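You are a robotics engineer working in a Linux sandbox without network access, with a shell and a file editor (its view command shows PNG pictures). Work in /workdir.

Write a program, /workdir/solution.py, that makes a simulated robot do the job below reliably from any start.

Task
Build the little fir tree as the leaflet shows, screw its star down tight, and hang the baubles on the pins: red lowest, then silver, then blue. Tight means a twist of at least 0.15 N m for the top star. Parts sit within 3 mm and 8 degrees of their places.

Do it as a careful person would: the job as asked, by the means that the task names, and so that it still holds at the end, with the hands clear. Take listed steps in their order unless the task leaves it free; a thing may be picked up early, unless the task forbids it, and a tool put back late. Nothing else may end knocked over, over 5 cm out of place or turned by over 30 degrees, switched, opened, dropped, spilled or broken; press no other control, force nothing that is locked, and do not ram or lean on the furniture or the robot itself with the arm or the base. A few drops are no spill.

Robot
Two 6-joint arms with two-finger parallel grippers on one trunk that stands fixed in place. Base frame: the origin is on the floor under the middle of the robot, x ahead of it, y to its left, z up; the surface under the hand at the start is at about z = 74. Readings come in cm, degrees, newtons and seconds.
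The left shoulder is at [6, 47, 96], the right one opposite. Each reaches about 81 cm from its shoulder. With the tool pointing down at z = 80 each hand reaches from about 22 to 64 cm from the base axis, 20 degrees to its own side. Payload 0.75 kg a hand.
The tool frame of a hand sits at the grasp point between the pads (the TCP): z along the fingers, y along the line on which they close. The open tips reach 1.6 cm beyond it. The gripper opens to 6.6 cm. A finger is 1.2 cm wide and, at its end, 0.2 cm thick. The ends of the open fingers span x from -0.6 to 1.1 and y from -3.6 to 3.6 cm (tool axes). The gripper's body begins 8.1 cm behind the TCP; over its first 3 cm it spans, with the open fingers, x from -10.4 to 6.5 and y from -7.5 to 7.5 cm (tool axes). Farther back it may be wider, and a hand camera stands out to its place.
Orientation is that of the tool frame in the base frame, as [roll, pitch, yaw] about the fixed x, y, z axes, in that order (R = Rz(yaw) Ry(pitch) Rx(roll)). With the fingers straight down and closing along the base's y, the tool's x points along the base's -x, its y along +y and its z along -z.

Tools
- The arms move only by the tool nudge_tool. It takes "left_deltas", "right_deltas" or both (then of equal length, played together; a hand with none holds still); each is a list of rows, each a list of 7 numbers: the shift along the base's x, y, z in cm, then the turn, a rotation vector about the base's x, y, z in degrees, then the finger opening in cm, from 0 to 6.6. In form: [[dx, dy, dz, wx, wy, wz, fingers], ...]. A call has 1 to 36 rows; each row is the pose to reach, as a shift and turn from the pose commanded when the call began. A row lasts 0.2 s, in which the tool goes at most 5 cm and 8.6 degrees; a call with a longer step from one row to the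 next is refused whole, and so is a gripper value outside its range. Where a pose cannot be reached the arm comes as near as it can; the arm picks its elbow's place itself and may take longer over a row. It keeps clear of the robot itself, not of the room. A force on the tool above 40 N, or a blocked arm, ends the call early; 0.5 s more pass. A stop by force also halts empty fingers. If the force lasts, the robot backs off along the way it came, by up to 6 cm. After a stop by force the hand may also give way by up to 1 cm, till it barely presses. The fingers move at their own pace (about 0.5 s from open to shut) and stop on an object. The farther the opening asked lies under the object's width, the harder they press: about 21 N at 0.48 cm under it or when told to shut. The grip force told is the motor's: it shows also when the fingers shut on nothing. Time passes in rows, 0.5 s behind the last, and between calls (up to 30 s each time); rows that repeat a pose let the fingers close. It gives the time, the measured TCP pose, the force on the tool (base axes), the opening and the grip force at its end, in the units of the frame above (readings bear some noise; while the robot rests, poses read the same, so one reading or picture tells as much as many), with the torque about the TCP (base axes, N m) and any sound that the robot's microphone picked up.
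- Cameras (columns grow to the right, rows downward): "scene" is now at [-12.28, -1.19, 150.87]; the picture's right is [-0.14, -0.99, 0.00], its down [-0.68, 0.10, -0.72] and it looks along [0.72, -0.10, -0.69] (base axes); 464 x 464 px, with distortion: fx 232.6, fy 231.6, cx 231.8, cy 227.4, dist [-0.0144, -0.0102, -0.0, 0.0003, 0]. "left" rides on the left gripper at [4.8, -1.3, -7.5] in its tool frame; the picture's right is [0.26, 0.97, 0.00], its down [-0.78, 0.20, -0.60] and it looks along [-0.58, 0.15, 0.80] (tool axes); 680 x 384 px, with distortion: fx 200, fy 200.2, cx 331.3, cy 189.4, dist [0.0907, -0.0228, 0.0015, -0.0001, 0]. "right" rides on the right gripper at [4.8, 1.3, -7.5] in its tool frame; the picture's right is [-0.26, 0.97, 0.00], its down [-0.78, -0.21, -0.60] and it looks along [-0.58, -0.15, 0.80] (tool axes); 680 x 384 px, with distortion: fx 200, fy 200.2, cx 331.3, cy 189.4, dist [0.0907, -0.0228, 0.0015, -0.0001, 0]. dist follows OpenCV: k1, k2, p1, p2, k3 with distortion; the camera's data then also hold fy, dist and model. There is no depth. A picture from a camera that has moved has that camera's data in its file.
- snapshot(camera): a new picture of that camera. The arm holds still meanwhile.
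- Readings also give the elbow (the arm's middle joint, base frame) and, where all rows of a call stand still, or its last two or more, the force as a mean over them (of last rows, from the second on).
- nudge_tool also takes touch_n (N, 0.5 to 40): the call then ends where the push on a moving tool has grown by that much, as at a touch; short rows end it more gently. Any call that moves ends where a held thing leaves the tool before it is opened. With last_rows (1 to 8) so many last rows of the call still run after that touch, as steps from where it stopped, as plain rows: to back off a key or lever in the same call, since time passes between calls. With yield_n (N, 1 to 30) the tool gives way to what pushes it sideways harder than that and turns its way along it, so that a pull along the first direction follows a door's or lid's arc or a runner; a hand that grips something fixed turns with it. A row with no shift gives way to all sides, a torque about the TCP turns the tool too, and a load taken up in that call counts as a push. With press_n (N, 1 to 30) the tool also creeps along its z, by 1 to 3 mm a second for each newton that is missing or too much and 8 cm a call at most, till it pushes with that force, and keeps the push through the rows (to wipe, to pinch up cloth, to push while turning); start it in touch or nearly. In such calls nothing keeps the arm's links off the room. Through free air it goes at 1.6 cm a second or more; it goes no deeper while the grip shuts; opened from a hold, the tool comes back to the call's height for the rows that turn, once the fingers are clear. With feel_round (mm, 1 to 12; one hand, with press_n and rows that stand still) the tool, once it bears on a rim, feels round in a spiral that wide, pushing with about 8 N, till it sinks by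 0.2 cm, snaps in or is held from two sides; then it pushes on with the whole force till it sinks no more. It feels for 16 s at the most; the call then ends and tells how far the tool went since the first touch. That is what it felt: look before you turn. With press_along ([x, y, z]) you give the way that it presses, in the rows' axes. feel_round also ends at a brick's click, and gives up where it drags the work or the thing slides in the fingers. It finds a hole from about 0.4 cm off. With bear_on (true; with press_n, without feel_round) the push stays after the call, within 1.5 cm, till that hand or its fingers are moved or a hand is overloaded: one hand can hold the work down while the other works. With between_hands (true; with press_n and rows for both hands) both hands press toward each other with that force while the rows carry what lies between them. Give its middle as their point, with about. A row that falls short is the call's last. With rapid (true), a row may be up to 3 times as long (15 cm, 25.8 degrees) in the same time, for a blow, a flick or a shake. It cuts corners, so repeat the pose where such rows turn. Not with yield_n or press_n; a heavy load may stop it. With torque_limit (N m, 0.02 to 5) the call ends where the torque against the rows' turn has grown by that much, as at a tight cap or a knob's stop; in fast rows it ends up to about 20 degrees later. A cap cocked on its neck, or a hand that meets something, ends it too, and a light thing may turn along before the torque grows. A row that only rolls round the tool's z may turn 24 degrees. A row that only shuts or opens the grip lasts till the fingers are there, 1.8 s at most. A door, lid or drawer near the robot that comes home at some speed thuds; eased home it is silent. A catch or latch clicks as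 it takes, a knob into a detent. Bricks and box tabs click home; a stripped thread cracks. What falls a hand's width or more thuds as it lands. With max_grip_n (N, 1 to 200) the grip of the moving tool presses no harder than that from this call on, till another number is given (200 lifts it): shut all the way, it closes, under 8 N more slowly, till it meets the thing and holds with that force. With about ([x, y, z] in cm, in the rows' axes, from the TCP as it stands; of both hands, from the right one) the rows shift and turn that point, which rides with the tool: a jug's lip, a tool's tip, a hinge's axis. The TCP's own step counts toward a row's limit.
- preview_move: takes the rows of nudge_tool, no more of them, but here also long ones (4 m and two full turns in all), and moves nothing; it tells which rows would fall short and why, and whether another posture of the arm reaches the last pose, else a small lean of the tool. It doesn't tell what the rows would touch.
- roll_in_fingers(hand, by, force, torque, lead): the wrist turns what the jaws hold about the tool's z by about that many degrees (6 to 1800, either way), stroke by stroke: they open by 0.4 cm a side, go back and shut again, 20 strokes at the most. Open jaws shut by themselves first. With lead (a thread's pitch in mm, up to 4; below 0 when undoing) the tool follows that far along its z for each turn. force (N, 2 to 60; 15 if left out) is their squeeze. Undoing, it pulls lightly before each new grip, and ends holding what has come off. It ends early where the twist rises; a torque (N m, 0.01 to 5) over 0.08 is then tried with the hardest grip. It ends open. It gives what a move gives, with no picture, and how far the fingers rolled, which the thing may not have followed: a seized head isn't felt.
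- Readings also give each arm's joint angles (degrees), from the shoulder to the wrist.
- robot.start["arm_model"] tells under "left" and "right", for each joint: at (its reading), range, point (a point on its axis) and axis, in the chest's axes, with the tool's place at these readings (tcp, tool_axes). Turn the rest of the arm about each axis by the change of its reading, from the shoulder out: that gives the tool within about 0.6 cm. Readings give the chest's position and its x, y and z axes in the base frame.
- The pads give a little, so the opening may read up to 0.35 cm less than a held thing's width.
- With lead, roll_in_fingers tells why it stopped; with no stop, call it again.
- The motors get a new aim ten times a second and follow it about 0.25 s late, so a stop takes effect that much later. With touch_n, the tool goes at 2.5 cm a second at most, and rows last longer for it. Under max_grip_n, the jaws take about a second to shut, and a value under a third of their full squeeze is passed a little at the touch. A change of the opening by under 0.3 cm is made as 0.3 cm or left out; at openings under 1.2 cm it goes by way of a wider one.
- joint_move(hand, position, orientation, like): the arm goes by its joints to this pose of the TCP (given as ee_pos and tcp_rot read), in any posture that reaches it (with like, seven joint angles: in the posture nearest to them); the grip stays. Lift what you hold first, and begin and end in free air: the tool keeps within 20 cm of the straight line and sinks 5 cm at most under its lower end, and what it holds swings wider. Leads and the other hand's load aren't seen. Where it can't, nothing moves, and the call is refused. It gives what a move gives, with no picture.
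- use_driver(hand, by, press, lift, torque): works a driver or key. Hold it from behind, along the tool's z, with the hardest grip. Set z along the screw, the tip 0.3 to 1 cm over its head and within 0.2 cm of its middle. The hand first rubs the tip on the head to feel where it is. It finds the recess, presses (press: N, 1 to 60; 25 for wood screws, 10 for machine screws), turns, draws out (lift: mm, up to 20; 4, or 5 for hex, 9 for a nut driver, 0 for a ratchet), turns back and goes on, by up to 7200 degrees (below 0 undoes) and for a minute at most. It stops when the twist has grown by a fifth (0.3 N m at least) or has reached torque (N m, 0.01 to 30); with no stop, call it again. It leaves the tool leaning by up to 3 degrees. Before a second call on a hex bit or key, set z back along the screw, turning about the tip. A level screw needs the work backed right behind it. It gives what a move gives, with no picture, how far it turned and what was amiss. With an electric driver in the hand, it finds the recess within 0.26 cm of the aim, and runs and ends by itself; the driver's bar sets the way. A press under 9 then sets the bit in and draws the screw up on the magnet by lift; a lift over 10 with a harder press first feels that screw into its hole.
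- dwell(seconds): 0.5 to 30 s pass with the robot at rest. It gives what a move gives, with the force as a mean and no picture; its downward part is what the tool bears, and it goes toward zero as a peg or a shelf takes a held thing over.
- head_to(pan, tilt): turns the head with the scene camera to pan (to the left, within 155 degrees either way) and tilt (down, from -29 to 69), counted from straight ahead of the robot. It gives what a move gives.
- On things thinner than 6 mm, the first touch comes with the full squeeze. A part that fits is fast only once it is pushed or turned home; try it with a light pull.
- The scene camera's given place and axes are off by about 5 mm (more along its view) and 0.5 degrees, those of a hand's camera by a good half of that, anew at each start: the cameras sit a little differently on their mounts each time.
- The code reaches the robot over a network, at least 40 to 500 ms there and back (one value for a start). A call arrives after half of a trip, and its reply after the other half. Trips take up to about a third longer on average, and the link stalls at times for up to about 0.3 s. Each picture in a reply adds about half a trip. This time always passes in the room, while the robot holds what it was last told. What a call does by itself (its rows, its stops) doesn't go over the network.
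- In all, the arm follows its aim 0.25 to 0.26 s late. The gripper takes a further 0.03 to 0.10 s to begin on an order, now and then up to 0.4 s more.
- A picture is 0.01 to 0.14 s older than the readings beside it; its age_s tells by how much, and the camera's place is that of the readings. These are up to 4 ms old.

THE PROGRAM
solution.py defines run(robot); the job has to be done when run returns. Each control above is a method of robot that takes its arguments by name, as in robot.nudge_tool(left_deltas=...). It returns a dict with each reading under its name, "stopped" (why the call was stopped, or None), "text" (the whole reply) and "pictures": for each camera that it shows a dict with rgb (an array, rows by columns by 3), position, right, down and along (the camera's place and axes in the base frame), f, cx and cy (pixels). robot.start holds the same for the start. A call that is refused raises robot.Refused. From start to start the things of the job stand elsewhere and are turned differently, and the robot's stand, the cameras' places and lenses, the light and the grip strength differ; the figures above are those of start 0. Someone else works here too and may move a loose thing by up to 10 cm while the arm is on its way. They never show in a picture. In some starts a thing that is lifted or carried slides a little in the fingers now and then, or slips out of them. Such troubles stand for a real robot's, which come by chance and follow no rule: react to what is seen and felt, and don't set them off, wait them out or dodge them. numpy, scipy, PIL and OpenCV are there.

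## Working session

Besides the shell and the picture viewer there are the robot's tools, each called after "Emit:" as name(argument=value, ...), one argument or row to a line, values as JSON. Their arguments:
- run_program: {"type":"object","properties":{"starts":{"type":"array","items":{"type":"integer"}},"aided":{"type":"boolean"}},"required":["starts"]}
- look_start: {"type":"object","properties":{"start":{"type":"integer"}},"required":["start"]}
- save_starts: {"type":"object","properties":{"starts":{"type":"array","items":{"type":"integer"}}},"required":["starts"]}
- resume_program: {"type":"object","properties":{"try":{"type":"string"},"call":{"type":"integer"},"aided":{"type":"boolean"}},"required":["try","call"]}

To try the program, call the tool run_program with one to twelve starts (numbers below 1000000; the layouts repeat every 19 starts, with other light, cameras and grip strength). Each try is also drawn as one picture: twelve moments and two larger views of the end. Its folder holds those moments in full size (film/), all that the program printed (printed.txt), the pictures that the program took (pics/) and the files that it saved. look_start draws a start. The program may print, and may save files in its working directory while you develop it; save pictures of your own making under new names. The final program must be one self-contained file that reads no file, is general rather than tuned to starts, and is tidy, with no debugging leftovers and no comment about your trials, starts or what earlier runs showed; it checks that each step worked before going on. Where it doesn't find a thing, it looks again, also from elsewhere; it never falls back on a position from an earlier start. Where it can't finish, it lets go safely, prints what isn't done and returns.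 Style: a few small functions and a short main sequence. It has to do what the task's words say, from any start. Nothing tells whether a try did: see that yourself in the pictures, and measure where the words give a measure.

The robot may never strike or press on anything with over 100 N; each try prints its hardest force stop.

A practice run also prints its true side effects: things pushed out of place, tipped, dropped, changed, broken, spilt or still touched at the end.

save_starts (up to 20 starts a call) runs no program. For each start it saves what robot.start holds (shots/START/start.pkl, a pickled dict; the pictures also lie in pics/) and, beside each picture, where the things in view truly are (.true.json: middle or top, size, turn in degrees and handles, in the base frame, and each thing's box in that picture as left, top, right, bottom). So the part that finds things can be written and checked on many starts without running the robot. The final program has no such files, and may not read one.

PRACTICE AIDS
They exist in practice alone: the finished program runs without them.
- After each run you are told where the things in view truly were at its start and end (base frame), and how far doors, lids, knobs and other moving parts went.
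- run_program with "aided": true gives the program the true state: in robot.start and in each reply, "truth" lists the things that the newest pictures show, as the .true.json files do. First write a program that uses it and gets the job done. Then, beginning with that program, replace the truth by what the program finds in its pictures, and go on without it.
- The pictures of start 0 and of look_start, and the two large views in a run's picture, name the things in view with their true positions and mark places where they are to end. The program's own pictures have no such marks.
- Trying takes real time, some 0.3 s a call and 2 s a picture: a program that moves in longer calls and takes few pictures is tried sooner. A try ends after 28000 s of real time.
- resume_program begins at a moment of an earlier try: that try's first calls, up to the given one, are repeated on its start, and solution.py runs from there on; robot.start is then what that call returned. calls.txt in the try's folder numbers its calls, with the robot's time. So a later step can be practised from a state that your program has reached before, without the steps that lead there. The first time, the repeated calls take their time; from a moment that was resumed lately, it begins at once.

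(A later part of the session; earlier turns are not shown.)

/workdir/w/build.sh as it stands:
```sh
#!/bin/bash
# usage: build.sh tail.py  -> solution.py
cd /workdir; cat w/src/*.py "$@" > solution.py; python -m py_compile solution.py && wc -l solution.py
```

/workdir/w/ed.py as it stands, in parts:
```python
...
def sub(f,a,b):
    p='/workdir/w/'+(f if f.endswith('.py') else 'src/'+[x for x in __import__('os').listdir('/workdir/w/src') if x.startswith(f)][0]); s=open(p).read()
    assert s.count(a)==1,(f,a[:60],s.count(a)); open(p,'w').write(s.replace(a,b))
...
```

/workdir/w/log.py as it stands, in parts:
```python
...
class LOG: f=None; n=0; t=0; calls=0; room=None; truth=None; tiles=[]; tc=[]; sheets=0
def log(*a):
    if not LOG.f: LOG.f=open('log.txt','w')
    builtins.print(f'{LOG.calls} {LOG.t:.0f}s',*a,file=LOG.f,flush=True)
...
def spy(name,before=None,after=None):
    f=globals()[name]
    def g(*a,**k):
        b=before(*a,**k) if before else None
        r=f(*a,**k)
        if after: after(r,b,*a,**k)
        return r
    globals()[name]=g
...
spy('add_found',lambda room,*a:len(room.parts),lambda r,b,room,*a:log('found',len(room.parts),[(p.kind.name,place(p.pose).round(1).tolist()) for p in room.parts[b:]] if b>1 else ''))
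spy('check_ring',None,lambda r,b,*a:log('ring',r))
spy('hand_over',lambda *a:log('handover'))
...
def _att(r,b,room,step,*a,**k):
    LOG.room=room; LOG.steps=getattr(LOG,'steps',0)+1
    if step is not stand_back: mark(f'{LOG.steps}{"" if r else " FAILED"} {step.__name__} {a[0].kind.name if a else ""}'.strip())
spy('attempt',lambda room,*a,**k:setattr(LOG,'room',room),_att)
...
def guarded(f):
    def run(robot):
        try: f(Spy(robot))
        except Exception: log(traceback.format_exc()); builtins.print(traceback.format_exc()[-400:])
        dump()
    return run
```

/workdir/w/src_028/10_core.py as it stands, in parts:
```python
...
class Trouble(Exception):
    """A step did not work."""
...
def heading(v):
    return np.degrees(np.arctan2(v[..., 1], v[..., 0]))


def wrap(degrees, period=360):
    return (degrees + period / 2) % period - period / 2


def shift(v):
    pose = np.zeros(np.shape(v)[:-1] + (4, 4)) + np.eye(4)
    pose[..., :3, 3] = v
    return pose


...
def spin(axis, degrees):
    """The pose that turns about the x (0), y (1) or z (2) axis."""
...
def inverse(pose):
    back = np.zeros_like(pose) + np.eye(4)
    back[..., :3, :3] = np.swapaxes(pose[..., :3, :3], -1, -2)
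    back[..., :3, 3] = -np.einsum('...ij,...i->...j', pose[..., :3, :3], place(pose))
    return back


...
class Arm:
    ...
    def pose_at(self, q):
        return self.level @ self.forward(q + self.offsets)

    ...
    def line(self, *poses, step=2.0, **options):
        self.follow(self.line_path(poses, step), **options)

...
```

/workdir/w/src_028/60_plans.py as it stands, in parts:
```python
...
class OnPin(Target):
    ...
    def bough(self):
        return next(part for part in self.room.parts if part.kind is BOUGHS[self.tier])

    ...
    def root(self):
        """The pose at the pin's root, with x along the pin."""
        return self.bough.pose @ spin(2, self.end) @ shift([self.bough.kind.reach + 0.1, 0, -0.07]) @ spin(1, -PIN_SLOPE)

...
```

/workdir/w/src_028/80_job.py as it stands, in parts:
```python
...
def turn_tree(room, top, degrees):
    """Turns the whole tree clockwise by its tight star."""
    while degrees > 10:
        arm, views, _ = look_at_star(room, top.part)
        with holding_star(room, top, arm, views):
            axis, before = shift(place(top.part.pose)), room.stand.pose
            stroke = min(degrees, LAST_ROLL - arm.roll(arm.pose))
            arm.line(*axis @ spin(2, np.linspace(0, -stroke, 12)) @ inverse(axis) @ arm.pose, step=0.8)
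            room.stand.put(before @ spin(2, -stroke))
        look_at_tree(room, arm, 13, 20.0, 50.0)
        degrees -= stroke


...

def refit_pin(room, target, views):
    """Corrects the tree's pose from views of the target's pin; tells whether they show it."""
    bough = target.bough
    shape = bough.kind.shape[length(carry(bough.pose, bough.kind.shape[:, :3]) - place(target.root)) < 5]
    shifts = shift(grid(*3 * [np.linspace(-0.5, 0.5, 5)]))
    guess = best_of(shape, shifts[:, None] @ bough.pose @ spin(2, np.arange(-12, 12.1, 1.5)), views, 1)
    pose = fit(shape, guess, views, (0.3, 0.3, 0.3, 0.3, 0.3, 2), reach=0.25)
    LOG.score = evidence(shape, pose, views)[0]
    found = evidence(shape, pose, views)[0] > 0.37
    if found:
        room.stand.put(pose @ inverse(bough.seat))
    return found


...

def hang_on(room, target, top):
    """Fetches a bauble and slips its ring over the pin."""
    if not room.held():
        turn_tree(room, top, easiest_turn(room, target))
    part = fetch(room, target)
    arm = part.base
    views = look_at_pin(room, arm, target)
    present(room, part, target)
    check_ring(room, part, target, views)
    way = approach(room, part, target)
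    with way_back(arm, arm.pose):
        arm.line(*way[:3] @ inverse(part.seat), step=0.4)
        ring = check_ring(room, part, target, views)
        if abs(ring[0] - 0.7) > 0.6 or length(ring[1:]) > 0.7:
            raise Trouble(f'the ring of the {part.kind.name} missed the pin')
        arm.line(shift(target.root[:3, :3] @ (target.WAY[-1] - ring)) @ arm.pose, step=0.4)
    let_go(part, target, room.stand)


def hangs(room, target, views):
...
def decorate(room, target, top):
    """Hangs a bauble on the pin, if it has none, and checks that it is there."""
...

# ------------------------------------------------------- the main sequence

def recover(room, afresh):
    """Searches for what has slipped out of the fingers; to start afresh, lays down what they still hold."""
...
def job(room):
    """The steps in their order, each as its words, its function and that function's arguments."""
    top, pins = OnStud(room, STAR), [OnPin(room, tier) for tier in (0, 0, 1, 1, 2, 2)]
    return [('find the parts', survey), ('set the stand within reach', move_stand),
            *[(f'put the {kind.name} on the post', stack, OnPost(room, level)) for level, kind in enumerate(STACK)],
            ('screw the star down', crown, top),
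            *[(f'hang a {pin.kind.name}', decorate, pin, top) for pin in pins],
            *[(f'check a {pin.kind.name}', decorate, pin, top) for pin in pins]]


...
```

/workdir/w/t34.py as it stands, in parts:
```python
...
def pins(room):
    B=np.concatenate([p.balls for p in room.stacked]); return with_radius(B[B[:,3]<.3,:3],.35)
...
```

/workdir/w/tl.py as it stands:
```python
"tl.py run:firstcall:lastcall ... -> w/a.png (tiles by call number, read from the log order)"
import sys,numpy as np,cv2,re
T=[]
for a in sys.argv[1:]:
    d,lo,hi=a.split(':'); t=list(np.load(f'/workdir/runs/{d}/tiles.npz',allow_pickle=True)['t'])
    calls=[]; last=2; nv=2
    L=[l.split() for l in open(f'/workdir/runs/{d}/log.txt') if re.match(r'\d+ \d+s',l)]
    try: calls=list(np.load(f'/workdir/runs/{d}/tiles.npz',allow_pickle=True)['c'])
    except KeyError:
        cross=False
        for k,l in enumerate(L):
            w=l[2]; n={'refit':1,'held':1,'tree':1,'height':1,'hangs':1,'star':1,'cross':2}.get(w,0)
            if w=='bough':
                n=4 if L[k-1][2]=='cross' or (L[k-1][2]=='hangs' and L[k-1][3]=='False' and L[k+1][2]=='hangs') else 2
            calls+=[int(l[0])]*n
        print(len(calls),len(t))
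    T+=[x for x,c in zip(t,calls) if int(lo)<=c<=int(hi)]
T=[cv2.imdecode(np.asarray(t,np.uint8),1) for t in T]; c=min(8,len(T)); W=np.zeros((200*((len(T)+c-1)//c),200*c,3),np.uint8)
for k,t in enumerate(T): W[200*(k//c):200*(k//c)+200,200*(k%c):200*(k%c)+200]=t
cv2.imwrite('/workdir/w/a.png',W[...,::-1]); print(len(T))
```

```bash
cd /workdir/w; export OMP_NUM_THREADS=1 OPENBLAS_NUM_THREADS=1; cat ed.py; python - <<'EOF'
from ed import *
sub('80', '''    """Turns the whole tree clockwise by its tight star."""''', '''    """Turns the whole tree clockwise by its tight star. Pauses on the way rock the baubles down to the roots of their pins."""''')
sub('80', '''            arm.line(*axis @ spin(2, np.linspace(0, -stroke, 12)) @ inverse(axis) @ arm.pose, step=0.8)
''', '''            yaws = np.linspace(0, -stroke, int(stroke / 5.4) + 2)
            arm.line(*axis @ spin(2, yaws.repeat(2)) @ inverse(axis) @ arm.pose)
''')
sub('80', '''def hang_on(room, target, top):''', '''def caught(arm):
    """Tells whether something holds the hand back in a light pull downwards."""
    start, height = arm.pose_at(arm.goal), arm.pose[2, 3]
    arm.line(shift(-PULL * Z) @ start, step=0.4)
    sunk = height - arm.pose[2, 3]
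    arm.line(start, step=0.4)
    LOG.score = sunk
    return sunk < 0.75 * PULL


def hang_on(room, target, top):''')
sub('80', '''        arm.line(shift(target.root[:3, :3] @ (target.WAY[-1] - ring)) @ arm.pose, step=0.4)
''', '''        arm.line(shift(target.root[:3, :3] @ (target.WAY[-1] - ring)) @ arm.pose, step=0.4)
        if not caught(arm):
            raise Trouble(f'the ring of the {part.kind.name} is not round the pin')
''')
sub('80', '''def refit_pin(room, target, views):''', '''PULL = 1.0


def refit_pin(room, target, views):''')
sub('80', '''

# ------------------------------------------------------- the main sequence''', '''

def hangs_square(target):
    """Tells whether the target's bauble, as last seen, has its ring flat against the bough's end."""
    pose = inverse(target.bough.pose) @ target.part.pose
    return abs(pose[0, 3]) < target.bough.kind.reach + 0.35 and abs(wrap(heading(pose[:3, 0]), 180)) < 6


def straighten(room, pins, top):
    """Rocks the baubles into their places and checks them all."""
    if all(pin.part for pin in pins):
        turn_tree(room, top, 120)
    for pin in pins:
        decorate(room, pin, top)
    if not all(map(hangs_square, pins)):
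        raise Trouble('a bauble hangs askew')


# ------------------------------------------------------- the main sequence''')
sub('80', '''            *[(f'check a {pin.kind.name}', decorate, pin, top) for pin in pins]]''', '''            ('straighten the baubles', straighten, pins, top)]''')
s=open('log.py').read()
s=s.replace('''{a[0].kind.name if a else ""}''','''{a[0].kind.name if a and hasattr(a[0],"kind") else ""}''')
s=s.replace('''spy('check_ring',''','''spy('caught',None,lambda r,b,arm:log('pull',r,'%.2f'%LOG.score,'f',arm.force))
def _sq(r,b,t): T=inverse(t.bough.pose)@t.part.pose; log('square',t.kind.name,r,'x%.2f yaw%.0f'%(abs(T[0,3])-t.bough.kind.reach,wrap(heading(T[:3,0]),180)))
spy('hangs_square',None,_sq)
spy('check_ring',''')
open('log.py','w').write(s)
EOF
cd ..; w/build.sh w/log.py w/x4.py; python -c "import solution"; cat w/x4.py; cat w/simall.sh; cat w/sum.sh; ls w/*.py | head -80
```

```text
import sys
def sub(f,a,b):
    p='/workdir/w/'+(f if f.endswith('.py') else 'src/'+[x for x in __import__('os').listdir('/workdir/w/src') if x.startswith(f)][0]); s=open(p).read()
    assert s.count(a)==1,(f,a[:60],s.count(a)); open(p,'w').write(s.replace(a,b))
def cut(f,a,b,new):
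    p='/workdir/w/src/'+[x for x in __import__('os').listdir('/workdir/w/src') if x.startswith(f)][0]; s=open(p).read()
    assert s.count(a)==1,(a,s.count(a)); i=s.index(a); j=s.index(b,i+1); open(p,'w').write(s[:i]+new+s[j:])
2300 solution.py
run=guarded(run)
#!/bin/bash
export OMP_NUM_THREADS=1 OPENBLAS_NUM_THREADS=1; cd /workdir
for s in "$@"; do rm -rf /tmp/s$s; done
echo "$@" | tr ' ' '\n' | xargs -P2 -I{} python w/sim.py {} >/dev/null
for s in "$@"; do echo "== $s: handovers $(grep -c handover /tmp/s$s/log.txt) $(grep MARK /tmp/s$s/log.txt | tail -1 | cut -d' ' -f1,2,4-)"; grep "PRINT\|Error" /tmp/s$s/log.txt | grep -v "is built" | cut -c1-110 | head -4; done
#!/bin/bash
# summary of runs: troubles only
for d in /workdir/runs/$1*; do echo "== $(basename $d) $(grep MARK $d/log.txt | tail -1)"; grep -E "PRINT|!!|WIGGLES|Error|False" $d/log.txt | cut -c1-${2:-130} | head -${3:-16}; done
w/ba.py
w/c1.py
w/c2.py
w/c3.py
w/c4.py
w/cal.py
w/db.py
w/design.py
w/dev.py
w/e1.py
w/e2.py
w/e3.py
w/e4.py
w/ed.py
w/fitm.py
w/fitm2.py
w/fitpar.py
w/k1.py
w/k10.py
w/k2.py
w/k3.py
w/k4.py
w/k5.py
w/k6.py
w/k7.py
w/k8.py
w/k9.py
w/lib0.py
w/log.py
w/mkcal.py
w/mkdev.py
w/models0.py
w/p1.py
w/sheet.py
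w/sim.py
w/solution_028.py
w/t.py
w/t10.py
w/t11.py
w/t12.py
w/t13.py
w/t14.py
w/t15.py
w/t16.py
w/t2.py
w/t20.py
w/t21.py
w/t22.py
w/t23.py
w/t24.py
w/t25.py
w/t26.py
w/t27.py
w/t28.py
w/t3.py
w/t30.py
w/t31.py
w/t32.py
w/t33.py
w/t34.py
w/t35.py
w/t4.py
w/t40.py
w/t5.py
w/t6.py
w/t7.py
w/t8.py
w/t9.py
w/tiles.py
w/tl.py
w/truth.py
w/x1.py
w/x2.py
w/x3.py
w/x4.py
w/x5.py
w/x6.py
```

```bash
cd /workdir; cat > w/x7.py <<'EOF'
_caught=caught
spy('present',None,lambda r,b,room,part,target: hasattr(target,'root') and (log('free:'),_caught(part.base)))
run=guarded(run)
EOF
w/build.sh w/log.py w/x7.py; python -c "import solution"
```

```text
2302 solution.py
```

Emit:
run_program(
  starts=[60,61,64,67,68,69,70,71],
)

```text
start 60: the program ran to its end; ended at 3345 s after 1297 calls; force stops 0; side effects: none; picture: runs/030_start60/film.png
truly, at the start (base frame, cm): tree stand middle [43.0, 9.9, 83.9], turned 0.0 degrees; trunk sleeve middle [40.1, -5.1, 75.5], turned -5.0 degrees; longest bough middle [42.7, 35.2, 76.2], turned -99.0 degrees; spacer bead middle [47.4, -28.6, 75.7], turned -70.0 degrees; long bough middle [53.5, 33.4, 76.2], turned -99.0 degrees; spacer bead middle [44.9, -13.6, 75.7], turned 85.0 degrees; medium bough middle [38.8, 43.2, 76.0], turned 86.0 degrees; spacer bead middle [29.8, -27.3, 75.7], turned 150.0 degrees; short bough middle [48.1, 34.3, 76.1], turned -99.0 degrees; spacer bead middle [31.6, -34.9, 75.3], turned 7.0 degrees; shortest bough middle [31.8, 36.9, 76.1], turned -99.0 degrees; red ring bauble middle [29.8, -18.4, 77.1], turned 149.0 degrees; red ring bauble middle [51.6, -33.8, 77.1], turned 177.0 degrees; silver ring bauble middle [37.9, -34.0, 77.1], turned -49.0 degrees; silver ring bauble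 middle [46.3, -33.1, 77.1], turned -8.0 degrees; blue ring bauble middle [59.5, -21.2, 77.1], turned -180.0 degrees
truly, at the end (base frame, cm): tree stand middle [38.2, 7.1, 83.9], turned -179.0 degrees; trunk sleeve middle [38.2, 7.1, 79.3], turned 54.0 degrees; longest bough middle [38.1, 7.1, 81.2], turned -179.0 degrees; spacer bead middle [38.1, 7.1, 88.1], turned -163.0 degrees; long bough middle [38.2, 7.1, 84.0], turned 91.0 degrees; spacer bead middle [38.2, 7.1, 82.5], turned -119.0 degrees; medium bough middle [38.2, 7.1, 86.8], turned 180.0 degrees; short bough middle [38.2, 7.1, 89.5], turned 88.0 degrees; spacer bead middle [38.2, 7.1, 90.9], turned -20.0 degrees; shortest bough middle [38.2, 7.1, 92.3], turned -3.0 degrees; red ring bauble middle [27.5, 6.9, 79.2], turned 1.0 degrees; silver ring bauble middle [38.0, 16.1, 82.0], turned -89.0 degrees; silver ring bauble middle [38.3, -1.9, 82.0], turned 91.0 degrees; blue ring bauble middle [30.8, 7.1, 84.8], turned 180.0 degrees; top star middle [38.2, 7.1, 95.3], turned -112.0 degrees; parts board middle [42.7, 35.2, 74.8], turned -99.0 degrees

start 61: the program ran to its end; ended at 3230 s after 1379 calls; force stops 0; side effects: none; picture: runs/030_start61/film.png
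truly, at the start (base frame, cm): tree stand middle [44.6, 9.4, 83.9], turned 158.0 degrees; trunk sleeve middle [55.6, -16.8, 76.1], turned -11.0 degrees; longest bough middle [46.4, 33.6, 76.2], turned -93.0 degrees; spacer bead middle [43.6, -11.5, 75.3], turned 118.0 degrees; long bough middle [60.9, 31.3, 75.4], turned -92.0 degrees; spacer bead middle [57.6, -30.7, 75.7], turned 48.0 degrees; medium bough middle [41.0, 41.1, 76.0], turned 85.0 degrees; spacer bead middle [66.1, -28.5, 75.2], turned -89.0 degrees; short bough middle [51.9, 33.4, 76.1], turned -93.0 degrees; spacer bead middle [59.3, -38.3, 75.7], turned -88.0 degrees; shortest bough middle [35.4, 34.2, 76.1], turned -93.0 degrees; red ring bauble middle [29.6, -35.8, 74.9], turned 82.0 degrees; red ring bauble middle [52.3, -20.3, 75.7], turned 175.0 degrees; silver ring bauble middle [39.5, -24.5, 77.5], turned -76.0 degrees; silver ring bauble middle [63.3, -34.3, 77.1], turned 7.0 degrees; blue ring bauble middle [39.8, -36.2, 77.1], turned 19.0 degrees
truly, at the end (base frame, cm): tree stand middle [37.5, 5.3, 83.9], turned 119.0 degrees; trunk sleeve middle [37.5, 5.3, 79.3], turned -34.0 degrees; longest bough middle [37.5, 5.3, 81.2], turned -61.0 degrees; spacer bead middle [37.4, 5.3, 82.5], turned 103.0 degrees; long bough middle [37.5, 5.3, 84.0], turned 29.0 degrees; spacer bead middle [37.5, 5.3, 85.3], turned 154.0 degrees; medium bough middle [37.5, 5.3, 86.8], turned -61.0 degrees; short bough middle [37.5, 5.3, 89.5], turned -152.0 degrees; spacer bead middle [37.4, 5.3, 90.9], turned 49.0 degrees; shortest bough middle [37.5, 5.3, 92.3], turned 117.0 degrees; red ring bauble middle [32.3, 14.5, 79.2], turned -61.0 degrees; red ring bauble middle [42.7, -3.9, 79.2], turned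 119.0 degrees; silver ring bauble middle [29.6, 0.9, 82.0], turned 29.0 degrees; silver ring bauble middle [45.3, 9.7, 82.0], turned 29.0 degrees; blue ring bauble middle [33.9, 11.8, 84.9], turned -61.0 degrees; blue ring bauble middle [61.8, -28.1, 77.1], turned -158.0 degrees

start 64: the program ran to its end; ended at 2759 s after 1031 calls; force stops 0; side effects: none; picture: runs/030_start64/film.png
truly, at the start (base frame, cm): tree stand middle [50.0, -1.7, 83.9], turned -129.0 degrees; trunk sleeve middle [47.0, -18.0, 75.7], turned -107.0 degrees; longest bough middle [43.4, 33.9, 76.2], turned -92.0 degrees; spacer bead middle [28.5, -21.8, 75.7], turned 136.0 degrees; long bough middle [58.1, 41.6, 75.4], turned 91.0 degrees; spacer bead middle [53.2, -17.0, 75.3], turned -2.0 degrees; medium bough middle [37.9, 34.1, 76.2], turned -92.0 degrees; spacer bead middle [40.4, -21.1, 75.7], turned -56.0 degrees; short bough middle [48.9, 33.8, 76.1], turned -92.0 degrees; spacer bead middle [61.7, -28.4, 74.9], turned -145.0 degrees; shortest bough middle [32.4, 34.3, 76.1], turned -92.0 degrees; red ring bauble middle [37.1, -23.0, 76.2], turned -87.0 degrees; red ring bauble middle [48.4, -43.5, 77.1], turned -47.0 degrees; silver ring bauble middle [31.3, -41.9, 77.1], turned -11.0 degrees; silver ring bauble middle [62.8, -34.4, 74.9], turned -12.0 degrees; blue ring bauble middle [37.2, -27.9, 76.4], turned -91.0 degrees
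truly, at the end (base frame, cm): tree stand middle [34.9, 5.8, 83.9], turned 150.0 degrees; trunk sleeve middle [34.8, 5.8, 79.3], turned 162.0 degrees; longest bough middle [34.9, 5.8, 81.2], turned 61.0 degrees; spacer bead middle [34.9, 5.8, 85.3], turned -28.0 degrees; long bough middle [34.9, 5.8, 84.0], turned 151.0 degrees; spacer bead middle [34.9, 5.8, 88.1], turned 106.0 degrees; medium bough middle [34.9, 5.8, 86.8], turned -120.0 degrees; spacer bead middle [34.9, 5.9, 82.5], turned -50.0 degrees; short bough middle [34.9, 5.9, 89.5], turned 149.0 degrees; spacer bead middle [34.9, 5.9, 90.9], turned -127.0 degrees; shortest bough middle [34.9, 5.8, 92.3], turned 57.0 degrees; red ring bauble middle [29.8, -3.5, 79.2], turned -119.0 degrees; red ring bauble middle [40.0, 15.1, 79.2], turned 61.0 degrees; silver ring bauble middle [27.0, 10.2, 82.0], turned 151.0 degrees; blue ring bauble middle [38.5, 12.2, 84.9], turned 60.0 degrees; blue ring bauble middle [31.2, -0.6, 84.9], turned 60.0 degrees

start 67: the program ran to its end; ended at 4160 s after 1498 calls; force stops 0; side effects: none; picture: runs/030_start67/film.png
truly, at the start (base frame, cm): tree stand middle [43.8, 7.6, 83.9], turned 175.0 degrees; trunk sleeve middle [56.9, -39.9, 75.8], turned -158.0 degrees; longest bough middle [44.5, 39.5, 76.2], turned -89.0 degrees; spacer bead middle [25.1, -14.9, 74.9], turned 94.0 degrees; long bough middle [60.4, 42.6, 75.2], turned 105.0 degrees; spacer bead middle [40.4, -37.9, 75.7], turned 64.0 degrees; medium bough middle [39.0, 39.4, 76.2], turned -89.0 degrees; spacer bead middle [50.3, -27.4, 75.7], turned -73.0 degrees; short bough middle [50.0, 39.7, 76.1], turned -89.0 degrees; spacer bead middle [44.4, -11.8, 75.2],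 turned 150.0 degrees; shortest bough middle [33.5, 39.3, 76.1], turned -89.0 degrees; red ring bauble middle [54.3, -22.3, 77.1], turned 172.0 degrees; red ring bauble middle [45.3, -26.8, 77.1], turned -10.0 degrees; silver ring bauble middle [30.6, -25.1, 77.1], turned 140.0 degrees; silver ring bauble middle [58.8, -28.0, 77.1], turned -44.0 degrees; blue ring bauble middle [49.9, -36.0, 77.1], turned 127.0 degrees
truly, at the end (base frame, cm): tree stand middle [37.1, 4.9, 83.9], turned 177.0 degrees; trunk sleeve middle [37.1, 5.0, 79.3], turned 57.0 degrees; longest bough middle [37.1, 4.9, 81.2], turned 178.0 degrees; spacer bead middle [37.2, 4.9, 85.3], turned -42.0 degrees; long bough middle [37.2, 4.9, 84.0], turned 88.0 degrees; spacer bead middle [37.2, 4.9, 90.9], turned 43.0 degrees; medium bough middle [37.2, 4.9, 86.8], turned 177.0 degrees; spacer bead middle [37.2, 4.9, 88.1], turned -171.0 degrees; short bough middle [37.2, 4.9, 89.5], turned 86.0 degrees; shortest bough middle [37.2, 4.9, 92.3], turned 175.0 degrees; red ring bauble middle [26.6, 5.3, 79.2], turned 178.0 degrees; silver ring bauble middle [36.8, -4.1, 82.0], turned 87.0 degrees; silver ring bauble middle [37.5, 13.9, 82.0], turned -92.0 degrees; blue ring bauble middle [29.8, 5.3, 84.8], turned 177.0 degrees; top star middle [37.1, 4.9, 95.3], turned -99.0 degrees; parts board middle [44.5, 39.5, 74.8], turned -89.0 degrees

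start 68: the program ran to its end; ended at 3768 s after 1511 calls; force stops 0; side effects: none; picture: runs/030_start68/film.png
truly, at the start (base frame, cm): tree stand middle [42.7, -2.2, 83.9], turned -101.0 degrees; trunk sleeve middle [31.4, -40.3, 76.1], turned 77.0 degrees; longest bough middle [44.1, 25.2, 76.2], turned -83.0 degrees; spacer bead middle [42.7, -19.7, 75.7], turned -54.0 degrees; long bough middle [58.1, 35.2, 75.4], turned -119.0 degrees; spacer bead middle [63.3, -34.2, 74.9], turned 123.0 degrees; medium bough middle [38.0, 29.9, 76.2], turned -85.0 degrees; spacer bead middle [41.9, -43.7, 75.7], turned 128.0 degrees; short bough middle [48.9, 30.8, 76.1], turned -85.0 degrees; spacer bead middle [50.3, -39.5, 75.7], turned -144.0 degrees; shortest bough middle [32.5, 29.4, 76.1], turned -85.0 degrees; red ring bauble middle [30.8, -21.6, 77.1], turned -11.0 degrees; red ring bauble middle [45.5, -33.2, 77.1], turned -10.0 degrees; silver ring bauble middle [27.0, -28.5, 75.0], turned 42.0 degrees; silver ring bauble middle [36.1, -13.5, 74.9], turned -83.0 degrees; blue ring bauble middle [52.4, -22.1, 77.1], turned 19.0 degrees
truly, at the end (base frame, cm): tree stand middle [36.9, 6.7, 83.9], turned -140.0 degrees; trunk sleeve middle [36.8, 6.7, 79.3], turned 52.0 degrees; longest bough middle [36.8, 6.7, 81.2], turned 130.0 degrees; spacer bead middle [36.8, 6.7, 82.5], turned -82.0 degrees; long bough middle [36.9, 6.7, 84.0], turned 40.0 degrees; spacer bead middle [36.8, 6.7, 88.1], turned 68.0 degrees; medium bough middle [36.9, 6.7, 86.8], turned -51.0 degrees; spacer bead middle [36.8, 6.7, 90.9], turned 95.0 degrees; short bough middle [36.9, 6.7, 89.5], turned -143.0 degrees; spacer bead middle [36.9, 6.7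, 85.3], turned -63.0 degrees; shortest bough middle [36.9, 6.7, 92.3], turned 125.0 degrees; red ring bauble middle [30.1, 14.9, 79.2], turned 129.0 degrees; red ring bauble middle [43.6, -1.5, 79.2], turned 130.0 degrees; silver ring bauble middle [29.9, 0.9, 82.0], turned 40.0 degrees; silver ring bauble middle [43.8, 12.4, 82.0], turned -140.0 degrees; blue ring bauble middle [41.5, 0.9, 84.8], turned -51.0 degrees

start 69: the program ran to its end; ended at 2524 s after 1057 calls; force stops 0; side effects: none; picture: runs/030_start69/film.png
truly, at the start (base frame, cm): tree stand middle [45.4, 9.9, 83.9], turned 163.0 degrees; trunk sleeve middle [43.9, -32.6, 76.1], turned -97.0 degrees; longest bough middle [43.2, 34.2, 76.2], turned -83.0 degrees; spacer bead middle [41.9, -38.6, 75.7], turned 82.0 degrees; long bough middle [54.2, 35.5, 76.2], turned -83.0 degrees; spacer bead middle [57.6, -36.6, 75.7], turned -160.0 degrees; medium bough middle [37.8, 33.6, 76.2], turned -83.0 degrees; spacer bead middle [45.9, -20.8, 75.7], turned 114.0 degrees; short bough middle [48.7, 34.9, 76.1], turned -83.0 degrees; spacer bead middle [54.2, -19.4, 75.7], turned -27.0 degrees; shortest bough middle [32.3, 33.0, 76.1], turned -83.0 degrees; red ring bauble middle [26.5, -25.6, 75.0], turned 51.0 degrees; red ring bauble middle [30.0, -15.5, 77.1], turned -45.0 degrees; silver ring bauble middle [51.6, -36.0, 77.1], turned -44.0 degrees; silver ring bauble middle [58.9, -17.9, 77.1], turned 129.0 degrees; blue ring bauble middle [58.6, -28.5, 77.1], turned 102.0 degrees
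truly, at the end (base frame, cm): tree stand middle [37.8, 4.7, 83.9], turned -118.0 degrees; trunk sleeve middle [37.9, 4.7, 79.3], turned 115.0 degrees; longest bough middle [37.8, 4.7, 81.2], turned 62.0 degrees; spacer bead middle [37.9, 4.7, 88.1], turned 81.0 degrees; long bough middle [37.8, 4.7, 84.0], turned -28.0 degrees; spacer bead middle [37.9, 4.6, 90.9], turned -69.0 degrees; medium bough middle [37.9, 4.6, 86.8], turned 62.0 degrees; spacer bead middle [37.8, 4.7, 82.5], turned 169.0 degrees; short bough middle [37.8, 4.7, 89.5], turned -30.0 degrees; spacer bead middle [37.8, 4.7, 85.3], turned 19.0 degrees; shortest bough middle [37.8, 4.7, 92.3], turned 59.0 degrees; red ring bauble middle [32.9, -4.7, 79.2], turned 62.0 degrees; red ring bauble middle [42.7, 14.1, 79.2], turned -118.0 degrees; silver ring bauble middle [29.9, 8.8, 82.0], turned 152.0 degrees; blue ring bauble middle [41.3, 11.2, 84.8], turned -118.0 degrees; blue ring bauble middle [34.3, -1.9, 84.8], turned 62.0 degrees

start 70: the program ran to its end; ended at 3468 s after 1360 calls; force stops 0; side effects: none; picture: runs/030_start70/film.png
truly, at the start (base frame, cm): tree stand middle [39.4, 13.5, 83.9], turned -29.0 degrees; trunk sleeve middle [55.9, -31.8, 76.1], turned -98.0 degrees; longest bough middle [42.6, 38.7, 76.2], turned -89.0 degrees; spacer bead middle [49.2, -8.2, 75.7], turned 166.0 degrees; long bough middle [53.6, 38.9, 76.2], turned -89.0 degrees; spacer bead middle [54.7, -8.0, 75.7], turned 57.0 degrees; medium bough middle [37.1, 38.6, 76.2], turned -89.0 degrees; spacer bead middle [45.0, -28.3, 75.7], turned 90.0 degrees; short bough middle [48.1, 38.8, 76.1], turned -89.0 degrees; spacer bead middle [44.8, -32.9, 75.7], turned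 118.0 degrees; shortest bough middle [31.6, 38.5, 76.1], turned -89.0 degrees; red ring bauble middle [29.7, -12.6, 77.1], turned 151.0 degrees; red ring bauble middle [47.9, -13.7, 77.1], turned -75.0 degrees; silver ring bauble middle [39.0, -32.3, 77.1], turned -135.0 degrees; silver ring bauble middle [38.8, -11.1, 76.2], turned 87.0 degrees; blue ring bauble middle [63.6, -18.0, 74.9], turned -175.0 degrees
truly, at the end (base frame, cm): tree stand middle [36.7, 7.3, 83.9], turned 32.0 degrees; trunk sleeve middle [36.7, 7.3, 79.3], turned -6.0 degrees; longest bough middle [36.7, 7.2, 81.2], turned 32.0 degrees; spacer bead middle [36.7, 7.2, 82.5], turned -75.0 degrees; long bough middle [36.7, 7.2, 84.0], turned -58.0 degrees; spacer bead middle [36.7, 7.2, 85.3], turned 109.0 degrees; medium bough middle [36.7, 7.3, 86.8], turned 32.0 degrees; spacer bead middle [36.8, 7.3, 88.1], turned -48.0 degrees; short bough middle [36.7, 7.3, 89.5], turned -59.0 degrees; spacer bead middle [36.7, 7.2, 90.9], turned 115.0 degrees; shortest bough middle [36.7, 7.2, 92.3], turned -150.0 degrees; red ring bauble middle [27.8, 1.6, 79.2], turned 32.0 degrees; red ring bauble middle [45.7, 12.9, 79.2], turned 32.0 degrees; silver ring bauble middle [54.3, -13.7, 77.0], turned -108.0 degrees; silver ring bauble middle [31.9, 14.9, 82.0], turned 122.0 degrees; blue ring bauble middle [63.6, -18.0, 74.9], turned -175.0 degrees

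start 71: the program ran to its end; ended at 3196 s after 1200 calls; force stops 0; side effects: none; picture: runs/030_start71/film.png
truly, at the start (base frame, cm): tree stand middle [44.8, 5.2, 83.9], turned 58.0 degrees; trunk sleeve middle [58.8, -15.2, 76.1], turned 8.0 degrees; longest bough middle [41.5, 40.9, 76.2], turned -93.0 degrees; spacer bead middle [38.4, -17.8, 75.7], turned -53.0 degrees; long bough middle [57.1, 42.4, 75.5], turned -121.0 degrees; spacer bead middle [46.3, -19.8, 75.7], turned -170.0 degrees; medium bough middle [36.0, 41.1, 76.2], turned -93.0 degrees; spacer bead middle [58.8, -32.3, 75.7], turned -9.0 degrees; short bough middle [47.0, 40.6, 76.1], turned -93.0 degrees; spacer bead middle [30.6, -11.7, 75.7], turned 83.0 degrees; shortest bough middle [30.5, 41.4, 76.1], turned -93.0 degrees; red ring bauble middle [55.7, -25.5, 77.1], turned 83.0 degrees; red ring bauble middle [58.4, -9.5, 77.1], turned -37.0 degrees; silver ring bauble middle [47.4, -26.9, 75.8], turned -33.0 degrees; silver ring bauble middle [53.3, -32.8, 77.1], turned 98.0 degrees; blue ring bauble middle [39.0, -9.8, 77.1], turned -162.0 degrees
truly, at the end (base frame, cm): tree stand middle [36.3, 6.8, 83.9], turned -28.0 degrees; trunk sleeve middle [36.2, 6.8, 79.3], turned -54.0 degrees; longest bough middle [36.3, 6.8, 81.2], turned -117.0 degrees; spacer bead middle [36.2, 6.8, 85.3], turned 97.0 degrees; long bough middle [36.3, 6.8, 84.0], turned -28.0 degrees; spacer bead middle [36.3, 6.8, 88.1], turned -171.0 degrees; medium bough middle [36.3, 6.8, 86.8], turned 62.0 degrees; spacer bead middle [36.2, 6.8, 90.9], turned -57.0 degrees; short bough middle [36.3, 6.8, 89.5], turned 151.0 degrees; spacer bead middle [36.2, 6.8, 82.5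], turned -39.0 degrees; shortest bough middle [36.3, 6.8, 92.3], turned 59.0 degrees; red ring bauble middle [41.1, 16.2, 79.2], turned -117.0 degrees; red ring bauble middle [31.4, -2.6, 79.2], turned 63.0 degrees; silver ring bauble middle [44.2, 2.6, 82.0], turned -28.0 degrees; silver ring bauble middle [28.3, 11.1, 82.0], turned 152.0 degrees; blue ring bauble middle [32.8, 0.3, 84.9], turned 62.0 degrees
```

```bash
cd /workdir; for d in runs/030*; do echo == $d; awk '/free:/{f=1;next} / pull /{ if(f){printf "(%s) ",$5; f=0} else printf "%s ",$5} /MARK.*decorate/{printf "| "} /does not hang/{printf "DROP "} /PRINT no room/{printf "NR "} END{print ""}' $d/log.txt; grep PRINT $d/log.txt | cut -d' ' -f4- | sort | uniq -c | cut -c1-120; done
```

```text
== runs/030_start60
(1.27) 0.41 | (0.84) (1.02) (1.03) 0.78 (1.08) 0.29 | (0.82) (0.91) (0.82) (0.90) 0.15 | (1.00) 0.22 | (0.88) (0.86) (0.81) 0.30 | (0.88) (0.82) (0.86) (0.95) 0.12 | 
      1 The tree is built and decorated.
      1 the blue bauble is not where it was
      5 the ring of the blue bauble missed the pin
      1 the ring of the red bauble is not round the pin
      2 the ring of the red bauble missed the pin
      3 the ring of the silver bauble missed the pin
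== runs/030_start61
(1.05) 0.24 | (1.02) 0.14 | (0.92) 0.05 | (0.86) 0.73 | (0.89) (0.94) (0.80) (0.79) (0.88) (0.85) (0.77) 0.30 | (0.74) (0.85) (0.85) (0.89) (0.87) (0.72) (0.98) (0.95) (1.05) (0.78) (0.75) (0.96) | 
      1 Not done: hang a blue bauble, straighten the baubles
     18 the ring of the blue bauble missed the pin
== runs/030_start64
NR (0.96) 0.11 | (0.89) (1.16) 0.15 | (0.81) (0.79) 0.35 | (0.99) 0.50 | (1.00) 0.35 | (0.96) 0.21 | 
      1 The tree is built and decorated.
      1 a bauble hangs askew
      1 no room to place the bead
      1 the ring of the red bauble missed the pin
      1 the ring of the silver bauble missed the pin
== runs/030_start67
(1.12) 0.37 | NR (0.91) 0.53 | (0.93) 0.14 | (0.89) (0.79) (0.94) (0.90) (1.05) (0.83) 0.84 (0.86) 0.07 | (0.86) (1.06) NR (0.99) (0.99) (0.89) (0.83) (0.81) 0.16 | (0.85) (1.02) (0.91) (0.98) (0.82) (0.80) 0.11 | 
      1 The tree is built and decorated.
      1 no room to place the blue bauble
      1 no room to place the red bauble
     10 the ring of the blue bauble missed the pin
      1 the ring of the silver bauble is not round the pin
      5 the ring of the silver bauble missed the pin
== runs/030_start68
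(1.14) (0.84) (1.19) (0.95) 0.78 (0.69) 0.31 | (1.07) 0.32 | (1.13) 0.08 | (0.88) 0.46 | (0.87) (0.92) (0.95) (1.01) (0.89) (0.80) (0.97) (0.75) 0.94 (0.95) 0.38 | NR (1.08) 0.24 | 
      1 The tree is built and decorated.
      2 a bauble hangs askew
      1 no room to place the blue bauble
      1 the red bauble is not where it was
      1 the ring of the blue bauble is not round the pin
      7 the ring of the blue bauble missed the pin
      1 the ring of the red bauble is not round the pin
      3 the ring of the red bauble missed the pin
== runs/030_start69
(1.17) (0.72) 0.25 | (1.04) 0.18 | (1.12) 0.48 | (1.54) NR (0.84) 0.29 | (1.01) 0.22 | (0.78) 0.15 | 
      1 The tree is built and decorated.
      1 a bauble hangs askew
      1 no room to place the silver bauble
      1 the ring of the red bauble missed the pin
      1 the stand is not where it was set
== runs/030_start70
(1.32) (1.15) (0.85) (1.06) (1.52) 0.31 | (0.69) (0.96) (1.24) (1.17) 0.25 | (0.85) 0.24 | (0.96) (0.98) (1.05) (1.16) (0.95) (1.07) (0.82) (0.82) (0.85) (0.86) (1.03) (1.06) | 
      1 Not done: hang a silver bauble, hang a blue bauble, hang a blue bauble, straighten the baubles
      7 the ring of the red bauble missed the pin
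     12 the ring of the silver bauble missed the pin
      1 the star is not where it was
== runs/030_start71
(0.85) 0.33 | (0.89) (1.07) (1.19) (0.81) 0.25 | (0.84) (0.87) 0.12 | (0.91) (0.84) 0.25 | (0.86) 0.12 | (0.86) 0.08 | 
      1 The tree is built and decorated.
      1 a bauble hangs askew
      1 the blue bauble is not where it was
      3 the ring of the red bauble missed the pin
      2 the ring of the silver bauble missed the pin
```

```bash
cd /workdir; grep -E "ring \[|pull|PRINT|cross|MARK" runs/030_start61/log.txt | awk '$1>560' | cut -c1-110 | head -90; echo; grep -hE "ring \[" runs/028_start6[35]/log.txt | cut -c1-100
```

```text
561 1223s ring [ 4.17 -0.18 -0.04]
568 1241s cross [0. 0. 0.] 0.39
569 1248s ring [ 0.54  0.06 -0.12]
572 1251s pull True 0.24 f [ 3.8  2.3 -2.5]
578 1267s MARK 14 decorate red bauble cpu 217
634 1418s pull False 1.02 f [ 1.3  1.3 -2.7]
639 1426s cross [0. 0. 0.] 0.47
640 1431s ring [ 3.98  0.   -0.09]
647 1447s cross [0. 0. 0.] 0.50
648 1454s ring [ 0.39 -0.22 -0.07]
651 1457s pull True 0.14 f [ 2.4  1.  -1.7]
657 1469s MARK 15 decorate red bauble cpu 244
677 1514s pull False 0.92 f [ 0.4  1.4 -2.9]
682 1523s cross [0. 0. 0.] 0.49
683 1528s ring [ 4.03 -0.04  0.11]
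690 1543s cross [0. 0. 0.] 0.29
691 1548s ring [ 0.68 -0.24 -0.26]
694 1551s pull True 0.05 f [ 0.8  1.3 -0.5]
700 1560s MARK 16 decorate silver bauble cpu 253
720 1608s pull False 0.86 f [-0.6  0.4 -1.4]
725 1614s cross [0. 0. 0.] 0.35
726 1618s ring [ 3.89  0.26 -0.1 ]
733 1638s cross [0. 0. 0.] 0.49
734 1642s ring [ 0.8  -0.17  0.  ]
737 1646s pull True 0.73 f [ 2.5  5.1 -0.7]
744 1664s MARK 17 decorate silver bauble cpu 262
765 1720s pull False 0.89 f [ 0.5 -0.3 -2.6]
770 1732s cross [0. 0. 0.] 0.41
772 1742s ring [ 4.02 -0.1   0.28]
779 1759s cross [0. 0. 0.] 0.46
781 1769s ring [ 0.88 -0.18 -0.91]
782 1771s PRINT the ring of the blue bauble missed the pin
792 1784s pull False 0.94 f [-0.1  0.2 -1.9]
797 1797s cross [0. 0. 0.] 0.51
799 1807s ring [ 4.39 -0.02  0.14]
806 1825s cross [0. 0. 0.] 0.25
807 1830s ring [ 0.56  0.18 -0.95]
808 1832s PRINT the ring of the blue bauble missed the pin
818 1846s pull False 0.80 f [ 0.5 -0.1 -1.8]
823 1858s cross [0. 0. 0.] 0.59
824 1863s ring [ 3.83 -0.16  0.16]
831 1883s cross [0. 0. 0.] 0.41
832 1889s ring [ 0.96 -0.18 -0.98]
833 1891s PRINT the ring of the blue bauble missed the pin
860 1944s pull False 0.79 f [ 0.4  1.2 -2.4]
866 1958s cross [0. 0. 0.] 0.38
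867 1963s ring [ 4.09 -0.24  0.24]
874 1980s cross [0. 0. 0.] 0.27
875 1985s ring [ 1.56  0.27 -1.22]
876 1987s PRINT the ring of the blue bauble missed the pin
886 2002s pull False 0.88 f [ 0.3  0.2 -2. ]
891 2011s cross [0. 0. 0.] 0.35
892 2017s ring [3.79 0.25 0.09]
900 2045s cross [0. 0. 0.] 0.27
901 2051s ring [ 1.48 -0.96 -0.64]
902 2053s PRINT the ring of the blue bauble missed the pin
912 2071s pull False 0.85 f [ 0.   0.7 -2.6]
917 2083s cross [0. 0. 0.] 0.45
918 2088s ring [ 4.08 -0.06  0.48]
926 2111s cross [0. 0. 0.] 0.33
927 2118s ring [ 0.28  0.27 -0.82]
928 2120s PRINT the ring of the blue bauble missed the pin
954 2164s pull False 0.77 f [ 0.   1.4 -2.2]
959 2177s cross [0. 0. 0.] 0.45
960 2184s ring [ 4.23 -0.3   0.24]
968 2209s cross [0. 0. 0.] 0.39
969 2214s ring [ 0.42  0.01 -0.4 ]
972 2218s pull True 0.30 f [-0.1  0.5 -1.8]
978 2229s MARK 18 decorate blue bauble cpu 326
1016 2331s pull True 0.74 f [ 0.3  0.6 -2.3]
1021 2341s cross [0. 0. 0.] 0.62
1022 2347s ring [4.02 0.07 0.26]
1029 2362s cross [0. 0. 0.] 0.50
1030 2370s ring [ 1.56  0.12 -0.47]
1031 2372s PRINT the ring of the blue bauble missed the pin
1041 2394s pull False 0.85 f [ 2.   1.8 -1.9]
1046 2405s cross [0. 0. 0.] 0.55
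1047 2413s ring [ 4.35 -0.04  0.44]
1054 2428s cross [0. 0. 0.] 0.47
1055 2433s ring [ 1.61  0.2  -0.62]
1056 2435s PRINT the ring of the blue bauble missed the pin
1066 2452s pull False 0.85 f [ 1.2  0.1 -1.9]
1071 2462s cross [0. 0. 0.] 0.53
1072 2468s ring [3.9  0.11 0.18]
1079 2485s cross [0. 0. 0.] 0.31
1080 2491s ring [ 1.3   0.37 -0.85]
1081 2493s PRINT the ring of the blue bauble missed the pin
1107 2547s pull False 0.89 f [ 0.8 -0.1 -2. ]
1113 2562s cross [0. 0. 0.] 0.57
1114 2566s ring [3.8  0.29 0.21]

588 1414s ring [ 3.98 -0.04  0.04]
597 1444s ring [ 0.67  0.01 -0.18]
665 1634s ring [ 4.   -0.13 -0.05]
675 1669s ring [ 0.85 -0.03 -0.06]
706 1744s ring [ 3.85 -0.13  0.03]
715 1774s ring [ 0.65  0.02 -0.34]
782 1962s ring [ 3.79  0.2  -0.28]
791 1993s ring [ 0.96  0.05 -0.1 ]
821 2080s ring [ 3.96  0.01 -0.23]
829 2099s ring [ 0.74 -0.13 -0.05]
877 2233s ring [ 4.01  0.05 -0.08]
885 2260s ring [ 0.73  0.09 -0.14]
669 1516s ring [ 3.8  -1.38 -0.19]
677 1545s ring [ 0.62 -0.05 -0.05]
728 1671s ring [3.96 0.27 0.  ]
736 1694s ring [ 0.93  0.14 -0.34]
806 1879s ring [ 3.75  0.08 -0.15]
814 1903s ring [ 0.81 -0.05 -0.15]
869 2058s ring [ 3.95  0.03 -0.09]
878 2086s ring [ 0.97 -0.08 -0.11]
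909 2158s ring [ 4.24  0.28 -0.06]
917 2180s ring [ 0.79  0.18 -0.08]
968 2313s ring [ 3.87 -0.36 -0.08]
976 2337s ring [ 0.82 -0.12 -0.15]
```

```bash
cd /workdir/w; export OMP_NUM_THREADS=1 OPENBLAS_NUM_THREADS=1; awk '$1>=745 && $1<=833' ../runs/030_start61/log.txt | cut -c1-130; python tl.py 030_start61:770:782 030_start61:806:808 030_start61:831:833 030_start61:1029:1031 030_start61:1054:1056
```

```text
749 1681s refit blue bauble True 0.67 [ 44.4  -33.22  76.2 ] [  0.04  -0.14   0.     2.09  -5.27 -12.46]
749 1681s refit blue bauble True 0.68 [ 39.23 -36.19  76.21] [ 0.04 -0.14  0.   -1.65 -3.99 -6.59]
749 1681s plan blue bauble right cost 0.67 pitch 47
754 1695s closed blue bauble right 2.41 [ 0.16  0.   -0.12]
756 1696s held blue bauble 1 0.67 [-0.15  0.   -0.03 -2.76 -2.08  2.84]
756 1696s way cost 0.00
760 1707s held blue bauble 2 0.67 [ 0.13 -0.   -0.19 -0.46  6.75  0.07]
760 1707s bough True 0.69 [-0.02 -0.23 -0.01  0.   -0.01 -2.33]
760 1707s way cost 0.01
762 1716s held blue bauble 1 0.54 [-0.01  0.    0.13 -0.05 -2.48  0.19]
763 1717s free:
765 1720s pull False 0.89 f [ 0.5 -0.3 -2.6]
770 1732s held blue bauble 3 0.50 [-0.41 -0.01 -0.28 -2.91 -4.16 -3.24]
770 1732s cross [0. 0. 0.] 0.41
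772 1742s bough True 0.65 [-0.04  0.04 -0.01 -0.    0.    0.48]
772 1742s ring [ 4.02 -0.1   0.28]
772 1742s way cost 0.00
779 1759s held blue bauble 3 0.56 [ 0.48 -0.02  0.24  3.    4.98  1.56]
779 1759s cross [0. 0. 0.] 0.46
781 1769s bough True 0.63 [ 0.03 -0.02  0.03  0.   -0.01 -0.09]
781 1769s ring [ 0.88 -0.18 -0.91]
782 1771s PRINT the ring of the blue bauble missed the pin
783 1772s way cost 0.00
787 1777s held blue bauble 2 0.60 [ 0.    0.   -0.12  0.2   5.51  1.4 ]
787 1777s bough True 0.63 [-0.07  0.2   0.02 -0.    0.    1.55]
787 1777s way cost 0.02
789 1781s held blue bauble 1 0.57 [-0.1   0.01  0.14  1.36 -3.41 -0.24]
790 1782s free:
792 1784s pull False 0.94 f [-0.1  0.2 -1.9]
797 1797s held blue bauble 3 0.54 [-0.35  0.05 -0.38 -5.12 -9.7  -3.8 ]
797 1797s cross [0. 0. 0.] 0.51
799 1807s bough True 0.60 [-0.02 -0.01  0.01 -0.    0.    0.04]
799 1807s ring [ 4.39 -0.02  0.14]
799 1807s way cost 0.00
806 1825s held blue bauble 3 0.49 [ 0.29  0.01  0.43  0.46 -3.3   1.27]
806 1825s cross [0. 0. 0.] 0.25
807 1830s bough True 0.69 [-0.05 -0.19  0.04 -0.01  0.01 -0.91]
807 1830s ring [ 0.56  0.18 -0.95]
808 1832s PRINT the ring of the blue bauble missed the pin
809 1833s way cost 0.00
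813 1838s held blue bauble 2 0.62 [ 0.1  -0.01 -0.05 -0.2   1.24  0.06]
813 1838s bough True 0.68 [-0.    0.26 -0.05  0.   -0.    1.31]
813 1838s way cost 0.00
815 1842s held blue bauble 1 0.53 [-0.02 -0.    0.02 -0.16  0.5   0.44]
816 1843s free:
818 1846s pull False 0.80 f [ 0.5 -0.1 -1.8]
823 1858s held blue bauble 3 0.62 [-0.33  0.01 -0.35  3.98  0.77  3.63]
823 1858s cross [0. 0. 0.] 0.59
824 1863s bough True 0.74 [-0.03 -0.22  0.09 -0.02  0.01 -1.15]
824 1863s ring [ 3.83 -0.16  0.16]
824 1863s way cost 0.00
831 1883s held blue bauble 3 0.50 [ 0.22  0.    0.4  -1.52 -2.23  1.63]
831 1883s cross [0. 0. 0.] 0.41
832 1889s bough True 0.71 [-0.02 -0.01  0.02 -0.01  0.    0.11]
832 1889s ring [ 0.96 -0.18 -0.98]
833 1891s PRINT the ring of the blue bauble missed the pin
42
```

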